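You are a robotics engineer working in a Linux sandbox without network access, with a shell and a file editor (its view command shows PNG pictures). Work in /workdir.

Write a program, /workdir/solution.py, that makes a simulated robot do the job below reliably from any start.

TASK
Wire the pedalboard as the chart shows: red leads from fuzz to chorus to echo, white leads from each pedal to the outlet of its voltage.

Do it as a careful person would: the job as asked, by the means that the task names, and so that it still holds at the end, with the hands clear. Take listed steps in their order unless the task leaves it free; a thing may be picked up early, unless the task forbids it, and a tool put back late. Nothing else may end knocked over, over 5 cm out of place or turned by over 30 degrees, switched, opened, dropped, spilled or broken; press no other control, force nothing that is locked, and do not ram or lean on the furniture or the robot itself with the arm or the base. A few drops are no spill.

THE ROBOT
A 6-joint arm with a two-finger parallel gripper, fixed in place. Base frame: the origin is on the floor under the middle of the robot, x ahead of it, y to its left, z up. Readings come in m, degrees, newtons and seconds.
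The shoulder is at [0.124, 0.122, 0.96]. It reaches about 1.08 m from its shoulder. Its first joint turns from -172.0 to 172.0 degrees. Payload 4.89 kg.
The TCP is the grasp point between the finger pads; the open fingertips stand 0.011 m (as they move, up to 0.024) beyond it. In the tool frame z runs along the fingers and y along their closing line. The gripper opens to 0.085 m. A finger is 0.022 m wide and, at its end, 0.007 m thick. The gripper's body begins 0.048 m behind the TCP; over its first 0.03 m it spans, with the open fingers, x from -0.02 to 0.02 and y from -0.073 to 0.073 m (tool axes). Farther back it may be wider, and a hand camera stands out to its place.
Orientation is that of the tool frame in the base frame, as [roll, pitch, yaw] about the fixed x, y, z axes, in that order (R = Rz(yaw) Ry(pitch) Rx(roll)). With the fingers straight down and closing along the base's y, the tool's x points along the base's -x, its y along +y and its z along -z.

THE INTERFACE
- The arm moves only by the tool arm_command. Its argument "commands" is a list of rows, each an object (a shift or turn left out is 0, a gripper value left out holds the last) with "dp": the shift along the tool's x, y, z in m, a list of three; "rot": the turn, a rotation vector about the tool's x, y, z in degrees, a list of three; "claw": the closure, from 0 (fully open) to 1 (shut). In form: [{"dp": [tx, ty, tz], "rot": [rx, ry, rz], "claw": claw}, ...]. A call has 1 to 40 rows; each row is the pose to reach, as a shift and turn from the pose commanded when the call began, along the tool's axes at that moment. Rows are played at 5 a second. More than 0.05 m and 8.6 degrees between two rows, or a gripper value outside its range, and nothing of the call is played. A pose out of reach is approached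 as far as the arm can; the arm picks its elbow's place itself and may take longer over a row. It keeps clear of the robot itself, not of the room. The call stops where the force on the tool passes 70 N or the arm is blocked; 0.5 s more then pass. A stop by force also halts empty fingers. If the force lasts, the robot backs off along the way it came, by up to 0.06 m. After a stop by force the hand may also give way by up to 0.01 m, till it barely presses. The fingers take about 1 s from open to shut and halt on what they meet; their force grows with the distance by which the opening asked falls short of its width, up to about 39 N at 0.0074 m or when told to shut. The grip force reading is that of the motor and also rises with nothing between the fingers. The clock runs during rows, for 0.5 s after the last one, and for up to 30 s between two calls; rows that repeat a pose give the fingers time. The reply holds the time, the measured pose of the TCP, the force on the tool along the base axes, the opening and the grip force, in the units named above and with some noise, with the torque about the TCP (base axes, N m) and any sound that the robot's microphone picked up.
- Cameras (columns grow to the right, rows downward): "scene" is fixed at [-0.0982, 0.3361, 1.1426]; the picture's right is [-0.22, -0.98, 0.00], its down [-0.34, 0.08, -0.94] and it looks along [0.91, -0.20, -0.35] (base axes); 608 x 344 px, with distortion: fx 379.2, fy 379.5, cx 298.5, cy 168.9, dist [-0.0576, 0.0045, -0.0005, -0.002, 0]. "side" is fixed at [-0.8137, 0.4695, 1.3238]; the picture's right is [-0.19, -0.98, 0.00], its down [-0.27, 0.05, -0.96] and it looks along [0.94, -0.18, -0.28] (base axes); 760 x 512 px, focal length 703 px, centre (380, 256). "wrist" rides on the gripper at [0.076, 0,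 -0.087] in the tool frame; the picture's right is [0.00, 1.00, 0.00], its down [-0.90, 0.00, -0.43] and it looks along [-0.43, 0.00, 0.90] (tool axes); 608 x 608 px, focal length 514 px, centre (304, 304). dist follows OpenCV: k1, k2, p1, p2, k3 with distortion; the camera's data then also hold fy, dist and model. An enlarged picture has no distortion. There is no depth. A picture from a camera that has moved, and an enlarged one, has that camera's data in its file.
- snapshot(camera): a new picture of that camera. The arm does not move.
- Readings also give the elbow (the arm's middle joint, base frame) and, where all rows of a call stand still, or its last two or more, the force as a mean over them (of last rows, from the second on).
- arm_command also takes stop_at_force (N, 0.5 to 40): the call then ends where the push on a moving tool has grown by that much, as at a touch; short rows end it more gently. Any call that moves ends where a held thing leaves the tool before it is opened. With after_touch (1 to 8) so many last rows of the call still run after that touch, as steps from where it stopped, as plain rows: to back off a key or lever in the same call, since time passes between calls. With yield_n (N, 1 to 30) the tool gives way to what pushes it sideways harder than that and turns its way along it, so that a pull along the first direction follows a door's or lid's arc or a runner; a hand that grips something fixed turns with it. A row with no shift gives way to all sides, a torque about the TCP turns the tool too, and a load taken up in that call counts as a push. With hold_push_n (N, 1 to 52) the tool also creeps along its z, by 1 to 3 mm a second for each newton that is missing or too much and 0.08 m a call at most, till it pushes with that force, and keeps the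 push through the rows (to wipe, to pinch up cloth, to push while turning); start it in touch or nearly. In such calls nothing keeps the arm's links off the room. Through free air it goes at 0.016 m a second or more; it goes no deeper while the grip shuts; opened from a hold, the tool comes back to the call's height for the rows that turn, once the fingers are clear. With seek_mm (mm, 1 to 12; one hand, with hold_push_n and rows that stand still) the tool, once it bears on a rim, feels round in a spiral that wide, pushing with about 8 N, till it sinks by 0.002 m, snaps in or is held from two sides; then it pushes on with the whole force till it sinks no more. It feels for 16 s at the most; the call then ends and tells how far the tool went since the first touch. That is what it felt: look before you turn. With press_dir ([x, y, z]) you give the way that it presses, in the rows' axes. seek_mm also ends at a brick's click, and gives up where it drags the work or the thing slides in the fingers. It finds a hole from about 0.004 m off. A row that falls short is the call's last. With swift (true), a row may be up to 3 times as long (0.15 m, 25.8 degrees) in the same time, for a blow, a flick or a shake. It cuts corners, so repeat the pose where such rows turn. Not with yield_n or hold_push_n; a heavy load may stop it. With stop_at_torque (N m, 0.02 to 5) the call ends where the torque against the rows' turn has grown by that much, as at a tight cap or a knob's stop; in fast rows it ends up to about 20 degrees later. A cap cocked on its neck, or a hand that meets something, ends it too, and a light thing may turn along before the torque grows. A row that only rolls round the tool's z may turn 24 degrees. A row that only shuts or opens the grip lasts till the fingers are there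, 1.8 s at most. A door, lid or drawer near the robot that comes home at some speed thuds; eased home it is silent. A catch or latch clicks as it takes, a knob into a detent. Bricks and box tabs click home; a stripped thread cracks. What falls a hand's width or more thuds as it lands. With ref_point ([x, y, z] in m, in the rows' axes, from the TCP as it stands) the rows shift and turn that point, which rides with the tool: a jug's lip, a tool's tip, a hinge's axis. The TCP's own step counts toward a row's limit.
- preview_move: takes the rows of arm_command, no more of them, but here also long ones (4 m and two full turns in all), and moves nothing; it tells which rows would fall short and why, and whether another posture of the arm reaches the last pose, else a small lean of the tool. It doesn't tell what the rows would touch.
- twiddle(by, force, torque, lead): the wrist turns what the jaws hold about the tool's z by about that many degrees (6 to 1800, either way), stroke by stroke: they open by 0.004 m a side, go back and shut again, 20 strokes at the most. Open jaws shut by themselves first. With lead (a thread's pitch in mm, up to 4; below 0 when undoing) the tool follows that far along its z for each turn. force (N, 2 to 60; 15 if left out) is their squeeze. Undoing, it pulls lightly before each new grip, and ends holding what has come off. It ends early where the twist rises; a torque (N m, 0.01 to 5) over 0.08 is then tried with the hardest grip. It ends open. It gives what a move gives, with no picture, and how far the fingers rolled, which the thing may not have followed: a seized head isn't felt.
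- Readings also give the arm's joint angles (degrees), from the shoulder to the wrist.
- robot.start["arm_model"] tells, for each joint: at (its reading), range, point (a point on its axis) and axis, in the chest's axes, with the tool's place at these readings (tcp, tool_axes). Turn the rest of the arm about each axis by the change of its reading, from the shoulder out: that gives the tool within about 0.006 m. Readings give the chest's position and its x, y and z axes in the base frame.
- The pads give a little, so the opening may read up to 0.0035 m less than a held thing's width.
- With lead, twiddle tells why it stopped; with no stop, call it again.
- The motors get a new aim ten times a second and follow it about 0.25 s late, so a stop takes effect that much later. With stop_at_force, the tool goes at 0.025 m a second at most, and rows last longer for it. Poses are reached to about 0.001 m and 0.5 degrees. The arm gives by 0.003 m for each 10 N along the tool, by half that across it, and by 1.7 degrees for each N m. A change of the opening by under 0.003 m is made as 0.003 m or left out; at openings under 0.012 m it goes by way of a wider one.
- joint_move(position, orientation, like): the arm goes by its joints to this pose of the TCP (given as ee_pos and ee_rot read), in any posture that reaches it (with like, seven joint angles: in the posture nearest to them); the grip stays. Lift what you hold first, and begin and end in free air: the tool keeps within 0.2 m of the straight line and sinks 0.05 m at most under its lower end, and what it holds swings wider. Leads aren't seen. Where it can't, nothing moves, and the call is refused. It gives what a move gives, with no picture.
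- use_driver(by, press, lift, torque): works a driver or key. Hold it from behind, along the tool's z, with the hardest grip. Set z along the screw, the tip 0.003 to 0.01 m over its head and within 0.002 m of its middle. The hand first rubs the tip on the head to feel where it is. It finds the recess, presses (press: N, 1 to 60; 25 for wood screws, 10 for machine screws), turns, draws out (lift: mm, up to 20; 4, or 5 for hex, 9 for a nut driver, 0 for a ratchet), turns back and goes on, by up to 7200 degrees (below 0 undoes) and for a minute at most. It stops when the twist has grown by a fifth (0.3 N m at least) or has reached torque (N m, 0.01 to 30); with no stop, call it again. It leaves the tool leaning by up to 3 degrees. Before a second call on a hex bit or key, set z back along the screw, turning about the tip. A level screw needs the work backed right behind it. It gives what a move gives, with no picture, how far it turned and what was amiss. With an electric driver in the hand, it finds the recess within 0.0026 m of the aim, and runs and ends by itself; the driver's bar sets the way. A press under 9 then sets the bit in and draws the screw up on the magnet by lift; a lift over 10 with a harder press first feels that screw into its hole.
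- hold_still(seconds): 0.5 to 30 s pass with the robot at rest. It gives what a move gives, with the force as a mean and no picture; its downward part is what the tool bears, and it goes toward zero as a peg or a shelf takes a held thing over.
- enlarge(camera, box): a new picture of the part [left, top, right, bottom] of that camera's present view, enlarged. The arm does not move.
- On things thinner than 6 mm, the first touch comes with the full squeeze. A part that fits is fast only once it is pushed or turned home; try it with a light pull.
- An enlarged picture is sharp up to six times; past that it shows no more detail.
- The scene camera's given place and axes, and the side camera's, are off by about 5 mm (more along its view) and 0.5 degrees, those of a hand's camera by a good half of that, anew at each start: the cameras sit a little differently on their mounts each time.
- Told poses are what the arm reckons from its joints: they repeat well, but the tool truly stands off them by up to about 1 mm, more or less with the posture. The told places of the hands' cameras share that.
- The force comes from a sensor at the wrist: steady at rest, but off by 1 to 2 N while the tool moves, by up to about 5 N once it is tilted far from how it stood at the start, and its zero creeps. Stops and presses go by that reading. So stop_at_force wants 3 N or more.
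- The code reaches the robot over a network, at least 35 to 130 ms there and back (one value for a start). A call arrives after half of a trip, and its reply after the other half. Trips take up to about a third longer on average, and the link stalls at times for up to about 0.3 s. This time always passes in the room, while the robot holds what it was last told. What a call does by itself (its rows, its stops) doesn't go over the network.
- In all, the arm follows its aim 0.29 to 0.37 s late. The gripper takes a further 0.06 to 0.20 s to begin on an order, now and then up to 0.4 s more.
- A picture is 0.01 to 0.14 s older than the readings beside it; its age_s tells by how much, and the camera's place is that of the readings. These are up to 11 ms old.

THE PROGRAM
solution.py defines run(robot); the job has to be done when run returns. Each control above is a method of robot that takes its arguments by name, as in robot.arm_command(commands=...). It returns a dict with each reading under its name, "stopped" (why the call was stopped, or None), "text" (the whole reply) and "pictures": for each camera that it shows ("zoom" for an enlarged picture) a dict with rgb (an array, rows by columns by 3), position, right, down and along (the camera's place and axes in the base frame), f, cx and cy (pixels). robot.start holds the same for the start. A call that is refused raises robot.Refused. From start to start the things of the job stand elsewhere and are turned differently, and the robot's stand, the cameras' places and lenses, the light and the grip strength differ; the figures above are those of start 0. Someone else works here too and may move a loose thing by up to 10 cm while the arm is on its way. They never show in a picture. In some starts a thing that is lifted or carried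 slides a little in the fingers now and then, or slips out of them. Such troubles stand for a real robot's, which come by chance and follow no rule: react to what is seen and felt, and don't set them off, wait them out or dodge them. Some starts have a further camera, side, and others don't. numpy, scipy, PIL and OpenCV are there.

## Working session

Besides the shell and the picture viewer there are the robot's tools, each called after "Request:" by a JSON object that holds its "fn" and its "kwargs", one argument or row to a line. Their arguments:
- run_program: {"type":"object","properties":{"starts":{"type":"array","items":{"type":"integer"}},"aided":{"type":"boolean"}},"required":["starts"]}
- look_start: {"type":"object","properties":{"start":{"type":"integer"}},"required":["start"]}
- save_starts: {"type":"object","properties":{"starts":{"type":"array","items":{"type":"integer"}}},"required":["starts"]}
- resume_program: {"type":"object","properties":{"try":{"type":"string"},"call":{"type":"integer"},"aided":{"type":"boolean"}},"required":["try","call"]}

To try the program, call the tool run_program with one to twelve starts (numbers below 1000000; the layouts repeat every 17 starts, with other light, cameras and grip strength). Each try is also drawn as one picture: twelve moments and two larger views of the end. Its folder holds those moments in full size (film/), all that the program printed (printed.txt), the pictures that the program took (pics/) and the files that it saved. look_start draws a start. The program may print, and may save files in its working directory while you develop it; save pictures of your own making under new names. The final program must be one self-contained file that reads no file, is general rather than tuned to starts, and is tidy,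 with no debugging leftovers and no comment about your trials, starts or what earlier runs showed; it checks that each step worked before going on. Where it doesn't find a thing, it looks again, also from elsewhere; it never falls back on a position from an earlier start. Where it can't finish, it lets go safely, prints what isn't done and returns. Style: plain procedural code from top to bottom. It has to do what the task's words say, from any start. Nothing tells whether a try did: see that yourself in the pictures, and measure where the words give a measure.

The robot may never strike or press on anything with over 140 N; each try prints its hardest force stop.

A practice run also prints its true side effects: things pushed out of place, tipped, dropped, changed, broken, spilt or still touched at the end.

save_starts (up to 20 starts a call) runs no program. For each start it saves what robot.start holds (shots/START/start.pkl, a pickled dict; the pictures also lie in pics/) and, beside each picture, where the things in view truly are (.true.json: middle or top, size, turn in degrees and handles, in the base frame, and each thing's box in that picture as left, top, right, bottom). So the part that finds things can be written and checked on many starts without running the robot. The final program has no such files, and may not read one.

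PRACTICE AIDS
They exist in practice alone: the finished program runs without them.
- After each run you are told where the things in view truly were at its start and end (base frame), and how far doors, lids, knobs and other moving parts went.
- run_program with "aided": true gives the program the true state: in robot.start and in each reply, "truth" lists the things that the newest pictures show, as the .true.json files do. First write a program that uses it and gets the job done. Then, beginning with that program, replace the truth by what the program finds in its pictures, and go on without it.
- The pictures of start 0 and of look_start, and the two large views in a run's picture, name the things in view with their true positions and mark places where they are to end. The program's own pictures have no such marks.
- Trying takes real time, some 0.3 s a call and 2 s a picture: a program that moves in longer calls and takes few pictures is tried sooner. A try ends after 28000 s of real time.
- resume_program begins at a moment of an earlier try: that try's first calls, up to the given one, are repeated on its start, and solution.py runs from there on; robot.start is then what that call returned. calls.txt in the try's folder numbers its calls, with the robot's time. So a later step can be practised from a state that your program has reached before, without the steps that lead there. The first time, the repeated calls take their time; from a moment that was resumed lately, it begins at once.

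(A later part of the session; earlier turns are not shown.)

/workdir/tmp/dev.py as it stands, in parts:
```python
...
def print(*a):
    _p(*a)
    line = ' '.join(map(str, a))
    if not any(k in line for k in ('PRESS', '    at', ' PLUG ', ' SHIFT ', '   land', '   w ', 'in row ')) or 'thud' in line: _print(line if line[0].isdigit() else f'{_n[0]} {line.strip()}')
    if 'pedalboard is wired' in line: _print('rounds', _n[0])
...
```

Request:
{"fn": "run_program", "kwargs": {
  "starts": [124,125,126,127,128,129,130,131,132,133,134,135],
  "aided": false
}}

```text
start 124: the program ran to its end; ended at 1200 s after 487 calls; force stops 0; side effects: none; picture: runs/033_start124/film.png
truly, at the start (base frame, m): patch lead middle [0.545, 0.193, 0.743]; patch plug middle [0.403, 0.335, 0.746], turned 47.0 degrees; patch plug middle [0.687, 0.051, 0.746], turned 47.0 degrees; patch lead middle [0.612, 0.068, 0.744]; patch plug middle [0.442, 0.174, 0.747], turned 90.0 degrees; patch plug middle [0.756, -0.071, 0.746], turned 48.0 degrees; power lead middle [0.47, 0.186, 0.742]; power plug middle [0.324, 0.371, 0.746], turned -144.0 degrees; power plug middle [0.62, 0.004, 0.746], turned -142.0 degrees; power lead middle [0.442, 0.156, 0.742]; power plug middle [0.296, 0.341, 0.746], turned -142.0 degrees; power plug middle [0.588, -0.029, 0.746], turned -142.0 degrees; power lead middle [0.505, 0.013, 0.742]; power plug middle [0.339, 0.18, 0.746], turned -135.0 degrees; power plug middle [0.672, -0.154, 0.746], turned -135.0 degrees; pedalboard middle [0.629, 0.292, 0.781], turned -39.0 degrees
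truly, at the end (base frame, m): patch lead middle [0.457, 0.199, 0.761]; patch plug middle [0.439, 0.337, 0.781], turned 146.0 degrees; patch plug middle [0.605, 0.205, 0.781], turned 115.0 degrees; patch lead middle [0.614, 0.056, 0.76]; patch plug middle [0.661, 0.161, 0.781], turned 143.0 degrees; patch plug middle [0.716, 0.117, 0.781], turned 115.0 degrees; power lead middle [0.566, 0.099, 0.761]; power plug middle [0.741, 0.09, 0.781], turned -64.0 degrees; power plug middle [0.519, 0.267, 0.781], turned -37.0 degrees; power lead middle [0.501, 0.129, 0.758]; power plug middle [0.63, 0.179, 0.781], turned 146.0 degrees; power plug middle [0.547, 0.245, 0.781], turned -23.0 degrees; power lead middle [0.372, 0.23, 0.757]; power plug middle [0.491, 0.289, 0.781], turned 154.0 degrees; power plug middle [0.408, 0.356, 0.781], turned -40.0 degrees
The pedalboard is wired.

start 125: the program ran to its end; ended at 1056 s after 452 calls; force stops 0; side effects: none; picture: runs/033_start125/film.png
truly, at the start (base frame, m): patch lead middle [0.764, 0.278, 0.743]; patch plug middle [0.623, 0.42, 0.746], turned 44.0 degrees; patch plug middle [0.92, 0.151, 0.746], turned 56.0 degrees; patch lead middle [0.744, 0.225, 0.744]; patch plug middle [0.608, 0.373, 0.746], turned 54.0 degrees; patch plug middle [0.894, 0.091, 0.746], turned 59.0 degrees; power lead middle [0.862, 0.141, 0.742]; power plug middle [0.662, 0.265, 0.746], turned -127.0 degrees; power plug middle [1.063, 0.019, 0.746], turned -120.0 degrees; power lead middle [0.796, 0.116, 0.742]; power plug middle [0.612, 0.263, 0.746], turned -130.0 degrees; power plug middle [0.981, -0.03, 0.746], turned -131.0 degrees; power lead middle [0.69, 0.124, 0.742]; power plug middle [0.516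, 0.283, 0.746], turned -132.0 degrees; power plug middle [0.865, -0.035, 0.746], turned -132.0 degrees
truly, at the end (base frame, m): patch lead middle [0.697, 0.268, 0.764]; patch plug middle [0.842, 0.25, 0.781], turned 179.0 degrees; patch plug middle [0.704, 0.41, 0.781], turned -40.0 degrees; patch lead middle [0.822, 0.101, 0.761]; patch plug middle [0.935, 0.142, 0.781], turned 150.0 degrees; patch plug middle [0.889, 0.195, 0.781], turned -47.0 degrees; power lead middle [0.628, 0.309, 0.758]; power plug middle [0.746, 0.354, 0.781], turned -50.0 degrees; power plug middle [0.677, 0.434, 0.781], turned -49.0 degrees; power lead middle [0.785, 0.152, 0.762]; power plug middle [0.955, 0.111, 0.781], turned -50.0 degrees; power plug middle [0.77, 0.327, 0.781], turned 114.0 degrees; power lead middle [0.735, 0.183, 0.759]; power plug middle [0.862, 0.219, 0.781], turned 136.0 degrees; power plug middle [0.793, 0.299, 0.781], turned -49.0 degrees
The pedalboard is wired.

start 126: the program ran to its end; ended at 1112 s after 446 calls; force stops 0; side effects: none; picture: runs/033_start126/film.png
truly, at the start (base frame, m): patch lead middle [0.62, 0.123, 0.743]; patch plug middle [0.48, 0.266, 0.746], turned 41.0 degrees; patch plug middle [0.777, -0.002, 0.746], turned 55.0 degrees; patch lead middle [0.705, -0.025, 0.744]; patch plug middle [0.568, 0.122, 0.746], turned 50.0 degrees; patch plug middle [0.844, -0.17, 0.746], turned 52.0 degrees; power lead middle [0.674, 0.021, 0.742]; power plug middle [0.528, 0.187, 0.746], turned -165.0 degrees; power plug middle [0.852, -0.126, 0.746], turned -136.0 degrees; power lead middle [0.565, 0.049, 0.742]; power plug middle [0.427, 0.239, 0.746], turned -149.0 degrees; power plug middle [0.707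, -0.139, 0.746], turned 71.0 degrees; power lead middle [0.643, -0.085, 0.742]; power plug middle [0.457, 0.059, 0.746], turned -128.0 degrees; power plug middle [0.829, -0.23, 0.746], turned -128.0 degrees; pedalboard middle [0.749, 0.175, 0.781], turned -46.0 degrees
truly, at the end (base frame, m): patch lead middle [0.699, -0.05, 0.758]; patch plug middle [0.811, -0.01, 0.781], turned -57.0 degrees; patch plug middle [0.763, 0.04, 0.781], turned -46.0 degrees; patch lead middle [0.568, 0.103, 0.761]; patch plug middle [0.566, 0.245, 0.781], turned -99.0 degrees; patch plug middle [0.713, 0.092, 0.781], turned 46.0 degrees; power lead middle [0.667, -0.011, 0.76]; power plug middle [0.636, 0.165, 0.781], turned -50.0 degrees; power plug middle [0.833, -0.04, 0.781], turned 117.0 degrees; power lead middle [0.614, 0.015, 0.76]; power plug middle [0.734, 0.063, 0.781], turned 132.0 degrees; power plug middle [0.661, 0.139, 0.781], turned 126.0 degrees; power lead middle [0.485, 0.15, 0.757]; power plug middle [0.538, 0.268, 0.781], turned 122.0 degrees; power plug middle [0.611, 0.191, 0.781], turned -46.0 degrees
The pedalboard is wired.

start 127: the program ran to its end; ended at 1229 s after 496 calls; force stops 0; side effects: none; picture: runs/033_start127/film.png
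truly, at the start (base frame, m): patch lead middle [0.75, 0.076, 0.743]; patch plug middle [0.606, 0.216, 0.746], turned 48.0 degrees; patch plug middle [0.894, -0.065, 0.746], turned 48.0 degrees; patch lead middle [0.719, 0.049, 0.743]; patch plug middle [0.574, 0.188, 0.746], turned 49.0 degrees; patch plug middle [0.865, -0.09, 0.746], turned 48.0 degrees; power lead middle [0.766, -0.05, 0.742]; power plug middle [0.594, 0.113, 0.746], turned -134.0 degrees; power plug middle [0.936, -0.212, 0.746], turned -134.0 degrees; power lead middle [0.741, -0.079, 0.742]; power plug middle [0.564, 0.077, 0.746], turned -131.0 degrees; power plug middle [0.917, -0.235, 0.746], turned -132.0 degrees; power lead middle [0.593, 0.029, 0.742]; power plug middle [0.439, 0.208, 0.746], turned -139.0 degrees; power plug middle [0.747, -0.149, 0.746], turned -139.0 degrees
truly, at the end (base frame, m): patch lead middle [0.689, 0.061, 0.76]; patch plug middle [0.834, 0.047, 0.781], turned -87.0 degrees; patch plug middle [0.691, 0.203, 0.781], turned -21.0 degrees; patch lead middle [0.82, -0.102, 0.76]; patch plug middle [0.883, -0.006, 0.781], turned 134.0 degrees; patch plug middle [0.93, -0.058, 0.781], turned 98.0 degrees; power lead middle [0.777, -0.048, 0.761]; power plug middle [0.951, -0.088, 0.781], turned -48.0 degrees; power plug middle [0.758, 0.121, 0.781], turned -48.0 degrees; power lead middle [0.606, 0.109, 0.757]; power plug middle [0.734, 0.148, 0.781], turned 135.0 degrees; power plug middle [0.662, 0.226, 0.781], turned -65.0 degrees; power lead middle [0.725, -0.02, 0.758]; power plug middle [0.854, 0.017, 0.781], turned 114.0 degrees; power plug middle [0.783, 0.095, 0.781], turned 131.0 degrees
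The pedalboard is wired.

start 128: the program ran to its end; ended at 1249 s after 516 calls; force stops 0; side effects: none; picture: runs/033_start128/film.png
truly, at the start (base frame, m): patch lead middle [0.736, 0.277, 0.744]; patch plug middle [0.589, 0.414, 0.746], turned -135.0 degrees; patch plug middle [0.883, 0.14, 0.746], turned 48.0 degrees; patch lead middle [0.82, 0.169, 0.744]; patch plug middle [0.665, 0.297, 0.746], turned -130.0 degrees; patch plug middle [0.97, 0.036, 0.746], turned 49.0 degrees; power lead middle [0.713, 0.211, 0.742]; power plug middle [0.544, 0.375, 0.746], turned -134.0 degrees; power plug middle [0.882, 0.047, 0.746], turned -134.0 degrees; power lead middle [0.835, 0.148, 0.742]; power plug middle [0.707, 0.346, 0.746], turned -145.0 degrees; power plug middle [0.959, -0.053, 0.746], turned -148.0 degrees; power lead middle [0.668, 0.142, 0.742]; power plug middle [0.492, 0.298, 0.746], turned -132.0 degrees; power plug middle [0.844, -0.015, 0.746], turned -132.0 degrees
truly, at the end (base frame, m): patch lead middle [0.676, 0.301, 0.762]; patch plug middle [0.821, 0.286, 0.781], turned 156.0 degrees; patch plug middle [0.676, 0.441, 0.781], turned -38.0 degrees; patch lead middle [0.808, 0.138, 0.761]; patch plug middle [0.919, 0.183, 0.781], turned 134.0 degrees; patch plug middle [0.871, 0.234, 0.781], turned 121.0 degrees; power lead middle [0.717, 0.215, 0.758]; power plug middle [0.842, 0.256, 0.781], turned -50.0 degrees; power plug middle [0.77, 0.334, 0.781], turned -47.0 degrees; power lead middle [0.77, 0.187, 0.757]; power plug middle [0.939, 0.153, 0.781], turned 145.0 degrees; power plug middle [0.745, 0.36, 0.781], turned 132.0 degrees; power lead middle [0.596, 0.343, 0.757]; power plug middle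 [0.648, 0.463, 0.781], turned 107.0 degrees; power plug middle [0.72, 0.386, 0.781], turned 131.0 degrees
the fingers did not come down on the bare bench
the fingers did not close on what they should
The pedalboard is wired.

start 129: the program ran to its end; ended at 1228 s after 522 calls; force stops 0; side effects: none; picture: runs/033_start129/film.png
truly, at the start (base frame, m): patch lead middle [0.704, 0.321, 0.743]; patch plug middle [0.595, 0.49, 0.748], turned -55.0 degrees; patch plug middle [0.812, 0.152, 0.746], turned 35.0 degrees; patch lead middle [0.819, 0.112, 0.744]; patch plug middle [0.672, 0.247, 0.746], turned 43.0 degrees; patch plug middle [0.984, -0.004, 0.746], turned -124.0 degrees; power lead middle [0.725, 0.198, 0.742]; power plug middle [0.596, 0.395, 0.746], turned -148.0 degrees; power plug middle [0.844, -0.004, 0.746], turned 30.0 degrees; power lead middle [0.745, 0.109, 0.742]; power plug middle [0.586, 0.283, 0.746], turned -137.0 degrees; power plug middle [0.904, -0.065, 0.746], turned -137.0 degrees; power lead middle [0.573, 0.153, 0.742]; power plug middle [0.416, 0.328, 0.746], turned -138.0 degrees; power plug middle [0.73, -0.023, 0.746], turned -138.0 degrees
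truly, at the end (base frame, m): patch lead middle [0.706, 0.196, 0.761]; patch plug middle [0.696, 0.341, 0.781], turned 137.0 degrees; patch plug middle [0.85, 0.195, 0.781], turned 123.0 degrees; patch lead middle [0.847, 0.045, 0.761]; patch plug middle [0.902, 0.146, 0.781], turned -65.0 degrees; patch plug middle [0.953, 0.097, 0.781], turned -42.0 degrees; power lead middle [0.799, 0.104, 0.755]; power plug middle [0.976, 0.069, 0.781], turned 137.0 degrees; power plug middle [0.769, 0.264, 0.781], turned 136.0 degrees; power lead middle [0.748, 0.121, 0.756]; power plug middle [0.873, 0.167, 0.781], turned -46.0 degrees; power plug middle [0.796, 0.24, 0.781], turned -39.0 degrees; power lead middle [0.617, 0.244, 0.757]; power plug middle [0.743, 0.289, 0.781], turned -49.0 degrees; power plug middle [0.666, 0.362, 0.781], turned -46.0 degrees
The pedalboard is wired.

start 130: the program ran to its end; ended at 1072 s after 449 calls; force stops 0; side effects: none; picture: runs/033_start130/film.png
truly, at the start (base frame, m): patch lead middle [0.721, 0.227, 0.743]; patch plug middle [0.576, 0.367, 0.746], turned 48.0 degrees; patch plug middle [0.865, 0.087, 0.746], turned 48.0 degrees; patch lead middle [0.793, 0.099, 0.743]; patch plug middle [0.651, 0.241, 0.746], turned 47.0 degrees; patch plug middle [0.934, -0.043, 0.746], turned 47.0 degrees; power lead middle [0.6, 0.216, 0.743]; power plug middle [0.412, 0.355, 0.746], turned -134.0 degrees; power plug middle [0.788, 0.077, 0.746], turned -141.0 degrees; power lead middle [0.61, 0.16, 0.743]; power plug middle [0.493, 0.364, 0.746], turned -161.0 degrees; power plug middle [0.741, -0.035, 0.746], turned -140.0 degrees; power lead middle [0.643, 0.108, 0.743]; power plug middle [0.507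, 0.295, 0.746], turned 118.0 degrees; power plug middle [0.788, -0.073, 0.746], turned -154.0 degrees
truly, at the end (base frame, m): patch lead middle [0.638, 0.253, 0.761]; patch plug middle [0.785, 0.251, 0.781], turned -65.0 degrees; patch plug middle [0.628, 0.394, 0.781], turned -37.0 degrees; patch lead middle [0.783, 0.103, 0.76]; patch plug middle [0.838, 0.203, 0.781], turned 142.0 degrees; patch plug middle [0.89, 0.156, 0.781], turned 72.0 degrees; power lead middle [0.74, 0.148, 0.762]; power plug middle [0.913, 0.128, 0.781], turned 138.0 degrees; power plug middle [0.703, 0.319, 0.781], turned 138.0 degrees; power lead middle [0.555, 0.29, 0.757]; power plug middle [0.676, 0.343, 0.78], turned -123.0 degrees; power plug middle [0.597, 0.414, 0.781], turned -76.0 degrees; power lead middle [0.68, 0.178, 0.76]; power plug middle [0.729, 0.295, 0.781], turned -42.0 degrees; power plug middle [0.808, 0.223, 0.781], turned -42.0 degrees
The pedalboard is wired.

start 131: the program ran to its end; ended at 1085 s after 449 calls; force stops 0; side effects: none; picture: runs/033_start131/film.png
truly, at the start (base frame, m): patch lead middle [0.59, 0.208, 0.743]; patch plug middle [0.448, 0.35, 0.746], turned 46.0 degrees; patch plug middle [0.736, 0.07, 0.746], turned 49.0 degrees; patch lead middle [0.647, 0.123, 0.743]; patch plug middle [0.496, 0.255, 0.746], turned 51.0 degrees; patch plug middle [0.8, -0.008, 0.746], turned 54.0 degrees; power lead middle [0.544, 0.177, 0.742]; power plug middle [0.382, 0.348, 0.746], turned -137.0 degrees; power plug middle [0.706, 0.005, 0.746], turned -137.0 degrees; power lead middle [0.553, 0.063, 0.742]; power plug middle [0.395, 0.239, 0.746], turned -137.0 degrees; power plug middle [0.708, -0.115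, 0.746], turned -137.0 degrees; power lead middle [0.45, 0.153, 0.742]; power plug middle [0.293, 0.329, 0.746], turned -136.0 degrees; power plug middle [0.609, -0.022, 0.746], turned -135.0 degrees; humbucker middle [0.262, 0.755, 0.771], turned -45.0 degrees
truly, at the end (base frame, m): patch lead middle [0.69, 0.024, 0.759]; patch plug middle [0.74, 0.127, 0.781], turned 141.0 degrees; patch plug middle [0.793, 0.08, 0.781], turned -26.0 degrees; patch lead middle [0.539, 0.172, 0.761]; patch plug middle [0.686, 0.174, 0.781], turned -75.0 degrees; patch plug middle [0.526, 0.313, 0.781], turned -39.0 degrees; power lead middle [0.642, 0.07, 0.76]; power plug middle [0.817, 0.053, 0.781], turned -53.0 degrees; power plug middle [0.603, 0.239, 0.781], turned 121.0 degrees; power lead middle [0.577, 0.107, 0.759]; power plug middle [0.71, 0.146, 0.781], turned -44.0 degrees; power plug middle [0.63, 0.216, 0.781], turned 108.0 degrees; power lead middle [0.452, 0.212, 0.757]; power plug middle [0.575, 0.263, 0.781], turned -43.0 degrees; power plug middle [0.495, 0.333, 0.781], turned -41.0 degrees
The pedalboard is wired.

start 132: the program ran to its end; ended at 1259 s after 544 calls; force stops 0; side effects: none; picture: runs/033_start132/film.png
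truly, at the start (base frame, m): patch lead middle [0.624, 0.152, 0.743]; patch plug middle [0.479, 0.292, 0.746], turned 46.0 degrees; patch plug middle [0.769, 0.013, 0.746], turned 38.0 degrees; patch lead middle [0.763, -0.017, 0.743]; patch plug middle [0.612, 0.116, 0.746], turned 51.0 degrees; patch plug middle [0.914, -0.149, 0.746], turned 50.0 degrees; power lead middle [0.596, 0.09, 0.746]; power plug middle [0.425, 0.233, 0.746], turned -143.0 degrees; power plug middle [0.815, 0.02, 0.747], turned 167.0 degrees; power lead middle [0.656, 0.013, 0.742]; power plug middle [0.494, 0.182, 0.746], turned -137.0 degrees; power plug middle [0.827, -0.15, 0.746], turned -134.0 degrees; power lead middle [0.667, -0.048, 0.742]; power plug middle [0.498, 0.117, 0.746], turned -135.0 degrees; power plug middle [0.834, -0.214, 0.746], turned -134.0 degrees; pedalboard middle [0.814, 0.174, 0.781], turned -42.0 degrees
truly, at the end (base frame, m): patch lead middle [0.636, 0.098, 0.765]; patch plug middle [0.784, 0.091, 0.781], turned -64.0 degrees; patch plug middle [0.629, 0.235, 0.781], turned -42.0 degrees; patch lead middle [0.781, -0.058, 0.76]; patch plug middle [0.837, 0.042, 0.781], turned 138.0 degrees; patch plug middle [0.888, -0.006, 0.781], turned 63.0 degrees; power lead middle [0.736, -0.011, 0.762]; power plug middle [0.911, -0.034, 0.781], turned 136.0 degrees; power plug middle [0.703, 0.159, 0.781], turned 137.0 degrees; power lead middle [0.682, 0.015, 0.759]; power plug middle [0.807, 0.062, 0.781], turned -51.0 degrees; power plug middle [0.729, 0.134, 0.781], turned 31.0 degrees; power lead middle [0.552, 0.135, 0.758]; power plug middle [0.676, 0.183, 0.781], turned 152.0 degrees; power plug middle [0.599, 0.255, 0.781], turned 12.0 degrees
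the plug has left jack ('fuzz', 1)
The pedalboard is wired.

start 133: the program ran to its end; ended at 1155 s after 474 calls; force stops 0; side effects: none; picture: runs/033_start133/film.png
truly, at the start (base frame, m): patch lead middle [0.621, 0.176, 0.743]; patch plug middle [0.465, 0.302, 0.746], turned 54.0 degrees; patch plug middle [0.778, 0.049, 0.746], turned 53.0 degrees; patch lead middle [0.683, 0.084, 0.743]; patch plug middle [0.522, 0.205, 0.746], turned 55.0 degrees; patch plug middle [0.843, -0.038, 0.746], turned 55.0 degrees; power lead middle [0.605, 0.112, 0.742]; power plug middle [0.439, 0.28, 0.746], turned -136.0 degrees; power plug middle [0.77, -0.057, 0.746], turned -136.0 degrees; power lead middle [0.567, 0.086, 0.742]; power plug middle [0.399, 0.252, 0.746], turned -135.0 degrees; power plug middle [0.735, -0.08, 0.746], turned -135.0 degrees; power lead middle [0.527, 0.075, 0.742]; power plug middle [0.361, 0.242, 0.746], turned -135.0 degrees; power plug middle [0.693, -0.093, 0.746], turned -135.0 degrees
truly, at the end (base frame, m): patch lead middle [0.599, 0.136, 0.761]; patch plug middle [0.745, 0.122, 0.781], turned -73.0 degrees; patch plug middle [0.6, 0.277, 0.781], turned -40.0 degrees; patch lead middle [0.732, -0.026, 0.76]; patch plug middle [0.794, 0.07, 0.781], turned 135.0 degrees; patch plug middle [0.843, 0.019, 0.781], turned 26.0 degrees; power lead middle [0.688, 0.028, 0.761]; power plug middle [0.863, -0.011, 0.781], turned 124.0 degrees; power plug middle [0.669, 0.196, 0.781], turned 1.0 degrees; power lead middle [0.631, 0.065, 0.758]; power plug middle [0.766, 0.093, 0.781], turned 106.0 degrees; power plug middle [0.693, 0.17, 0.781], turned -45.0 degrees; power lead middle [0.525,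 0.174, 0.757]; power plug middle [0.644, 0.222, 0.781], turned -49.0 degrees; power plug middle [0.571, 0.299, 0.781], turned -48.0 degrees
The pedalboard is wired.

start 134: the program ran to its end; ended at 1206 s after 495 calls; force stops 0; side effects: none; picture: runs/033_start134/film.png
truly, at the start (base frame, m): patch lead middle [0.694, 0.179, 0.743]; patch plug middle [0.558, 0.326, 0.746], turned 45.0 degrees; patch plug middle [0.831, 0.031, 0.746], turned 45.0 degrees; patch lead middle [0.705, 0.114, 0.743]; patch plug middle [0.564, 0.256, 0.746], turned 48.0 degrees; patch plug middle [0.847, -0.029, 0.746], turned -151.0 degrees; power lead middle [0.577, 0.134, 0.742]; power plug middle [0.449, 0.332, 0.746], turned -151.0 degrees; power plug middle [0.705, -0.063, 0.746], turned -151.0 degrees; power lead middle [0.73, 0.024, 0.742]; power plug middle [0.545, 0.162, 0.746], turned 92.0 degrees; power plug middle [0.922, -0.105, 0.746], turned -130.0 degrees; power lead middle [0.674, 0.081, 0.743]; power plug middle [0.493, 0.232, 0.746], turned 145.0 degrees; power plug middle [0.847, -0.078, 0.746], turned 62.0 degrees; pedalboard middle [0.812, 0.238, 0.781], turned -47.0 degrees
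truly, at the end (base frame, m): patch lead middle [0.761, 0.007, 0.76]; patch plug middle [0.824, 0.103, 0.781], turned 134.0 degrees; patch plug middle [0.872, 0.052, 0.781], turned 109.0 degrees; patch lead middle [0.629, 0.169, 0.761]; patch plug middle [0.775, 0.156, 0.781], turned -69.0 degrees; patch plug middle [0.631, 0.311, 0.781], turned -46.0 degrees; power lead middle [0.719, 0.059, 0.761]; power plug middle [0.893, 0.022, 0.781], turned -46.0 degrees; power plug middle [0.699, 0.23, 0.781], turned 134.0 degrees; power lead middle [0.666, 0.089, 0.757]; power plug middle [0.724, 0.204, 0.781], turned 133.0 degrees; power plug middle [0.796, 0.126, 0.781], turned 125.0 degrees; power lead middle [0.548, 0.216, 0.757]; power plug middle [0.675, 0.256, 0.781], turned 133.0 degrees; power plug middle [0.602, 0.334, 0.781], turned -48.0 degrees
The pedalboard is wired.

start 135: the program ran to its end; ended at 1098 s after 447 calls; force stops 0; side effects: none; picture: runs/033_start135/film.png
truly, at the start (base frame, m): patch lead middle [0.741, 0.282, 0.743]; patch plug middle [0.596, 0.42, 0.746], turned 49.0 degrees; patch plug middle [0.887, 0.144, 0.746], turned 48.0 degrees; patch lead middle [0.82, 0.145, 0.743]; patch plug middle [0.67, 0.279, 0.746], turned 51.0 degrees; patch plug middle [0.97, 0.012, 0.746], turned 50.0 degrees; power lead middle [0.663, 0.233, 0.742]; power plug middle [0.486, 0.389, 0.746], turned -131.0 degrees; power plug middle [0.84, 0.077, 0.746], turned -131.0 degrees; power lead middle [0.758, 0.12, 0.742]; power plug middle [0.577, 0.271, 0.746], turned -130.0 degrees; power plug middle [0.939, -0.032, 0.746], turned -130.0 degrees; power lead middle [0.672, 0.129, 0.742]; power plug middle [0.507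, 0.297, 0.746], turned -136.0 degrees; power plug middle [0.837, -0.04, 0.746], turned -136.0 degrees
truly, at the end (base frame, m): patch lead middle [0.656, 0.299, 0.76]; patch plug middle [0.801, 0.281, 0.781], turned -90.0 degrees; patch plug middle [0.662, 0.44, 0.781], turned -48.0 degrees; patch lead middle [0.783, 0.133, 0.76]; patch plug middle [0.849, 0.227, 0.781], turned 133.0 degrees; patch plug middle [0.895, 0.174, 0.781], turned 38.0 degrees; power lead middle [0.741, 0.187, 0.761]; power plug middle [0.915, 0.143, 0.781], turned -44.0 degrees; power plug middle [0.728, 0.357, 0.781], turned -48.0 degrees; power lead middle [0.691, 0.217, 0.758]; power plug middle [0.821, 0.25, 0.781], turned -109.0 degrees; power plug middle [0.752, 0.33, 0.781], turned -48.0 degrees; power lead middle [0.587, 0.338, 0.756]; power plug middle [0.634, 0.464, 0.781], turned -73.0 degrees; power plug middle [0.704, 0.384, 0.781], turned 131.0 degrees
The pedalboard is wired.
```

```bash
cd /workdir && cat > tmp/ver.py <<'EOF'
import numpy as np, sys
want = [[-177, 35], [107, 177], [-213, -107], [-71, 213], [-35, 71]]
for line in sys.stdin:
    s, t = line.split(':')
    P = np.array([[float(v) for v in p.split()] for p in t.split(';')]).reshape(5, 2, 2)
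    W = P[2:].reshape(-1, 2); o = W[W[:, 1].argmax()]; e = W[W[:, 1].argmin()]
    u = (e - o) / np.linalg.norm(e - o); n = np.array([-u[1], u[0]])
    x = np.sort((P - o) @ u - 213, axis=1); y = (P - o) @ n
    got = np.array(sorted(x[:2].tolist()) + sorted(x[2:].tolist()))
    print(s, 'worst miss of its jack %.1f mm; worst depth off %.1f mm' % (np.abs(got - want).max(), max(np.abs(y[:2] - 5.25).max(), np.abs(y[2:]).max())))
EOF
python3 tmp/ver.py <<'EOF'
124:439 337 605 205;661 161 716 117;741 90 519 267;630 179 547 245;491 289 408 356
125:842 250 704 410;935 142 889 195;746 354 677 434;955 111 770 327;862 219 793 299
126:811 -10 763 40;566 245 713 92;636 165 833 -40;734 63 661 139;538 268 611 191
127:834 47 691 203;883 -6 930 -58;951 -88 758 121;734 148 662 226;854 17 783 95
128:821 286 676 441;919 183 871 234;842 256 770 334;939 153 745 360;648 463 720 386
129:696 341 850 195;902 146 953 97;976 69 769 264;873 167 796 240;743 289 666 362
130:785 251 628 394;838 203 890 156;913 128 703 319;676 343 597 414;729 295 808 223
131:740 127 793 80;686 174 526 313;817 53 603 239;710 146 630 216;575 263 495 333
132:784 91 629 235;837 42 888 -6;911 -34 703 159;807 62 729 134;676 183 599 255
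133:745 122 600 277;794 70 843 19;863 -11 669 196;766 93 693 170;644 222 571 299
134:824 103 872 52;775 156 631 311;893 22 699 230;724 204 796 126;675 256 602 334
135:801 281 662 440;849 227 895 174;915 143 728 357;821 250 752 330;634 464 704 384
EOF
cmp solution.py tmp/final_b.py
```

```text
124 worst miss of its jack 0.7 mm; worst depth off 0.7 mm
125 worst miss of its jack 0.9 mm; worst depth off 0.7 mm
126 worst miss of its jack 0.5 mm; worst depth off 0.9 mm
127 worst miss of its jack 0.8 mm; worst depth off 0.5 mm
128 worst miss of its jack 0.8 mm; worst depth off 0.7 mm
129 worst miss of its jack 0.6 mm; worst depth off 0.7 mm
130 worst miss of its jack 0.8 mm; worst depth off 0.7 mm
131 worst miss of its jack 1.2 mm; worst depth off 0.6 mm
132 worst miss of its jack 0.8 mm; worst depth off 0.5 mm
133 worst miss of its jack 0.4 mm; worst depth off 0.8 mm
134 worst miss of its jack 0.8 mm; worst depth off 0.5 mm
135 worst miss of its jack 0.6 mm; worst depth off 0.5 mm
```

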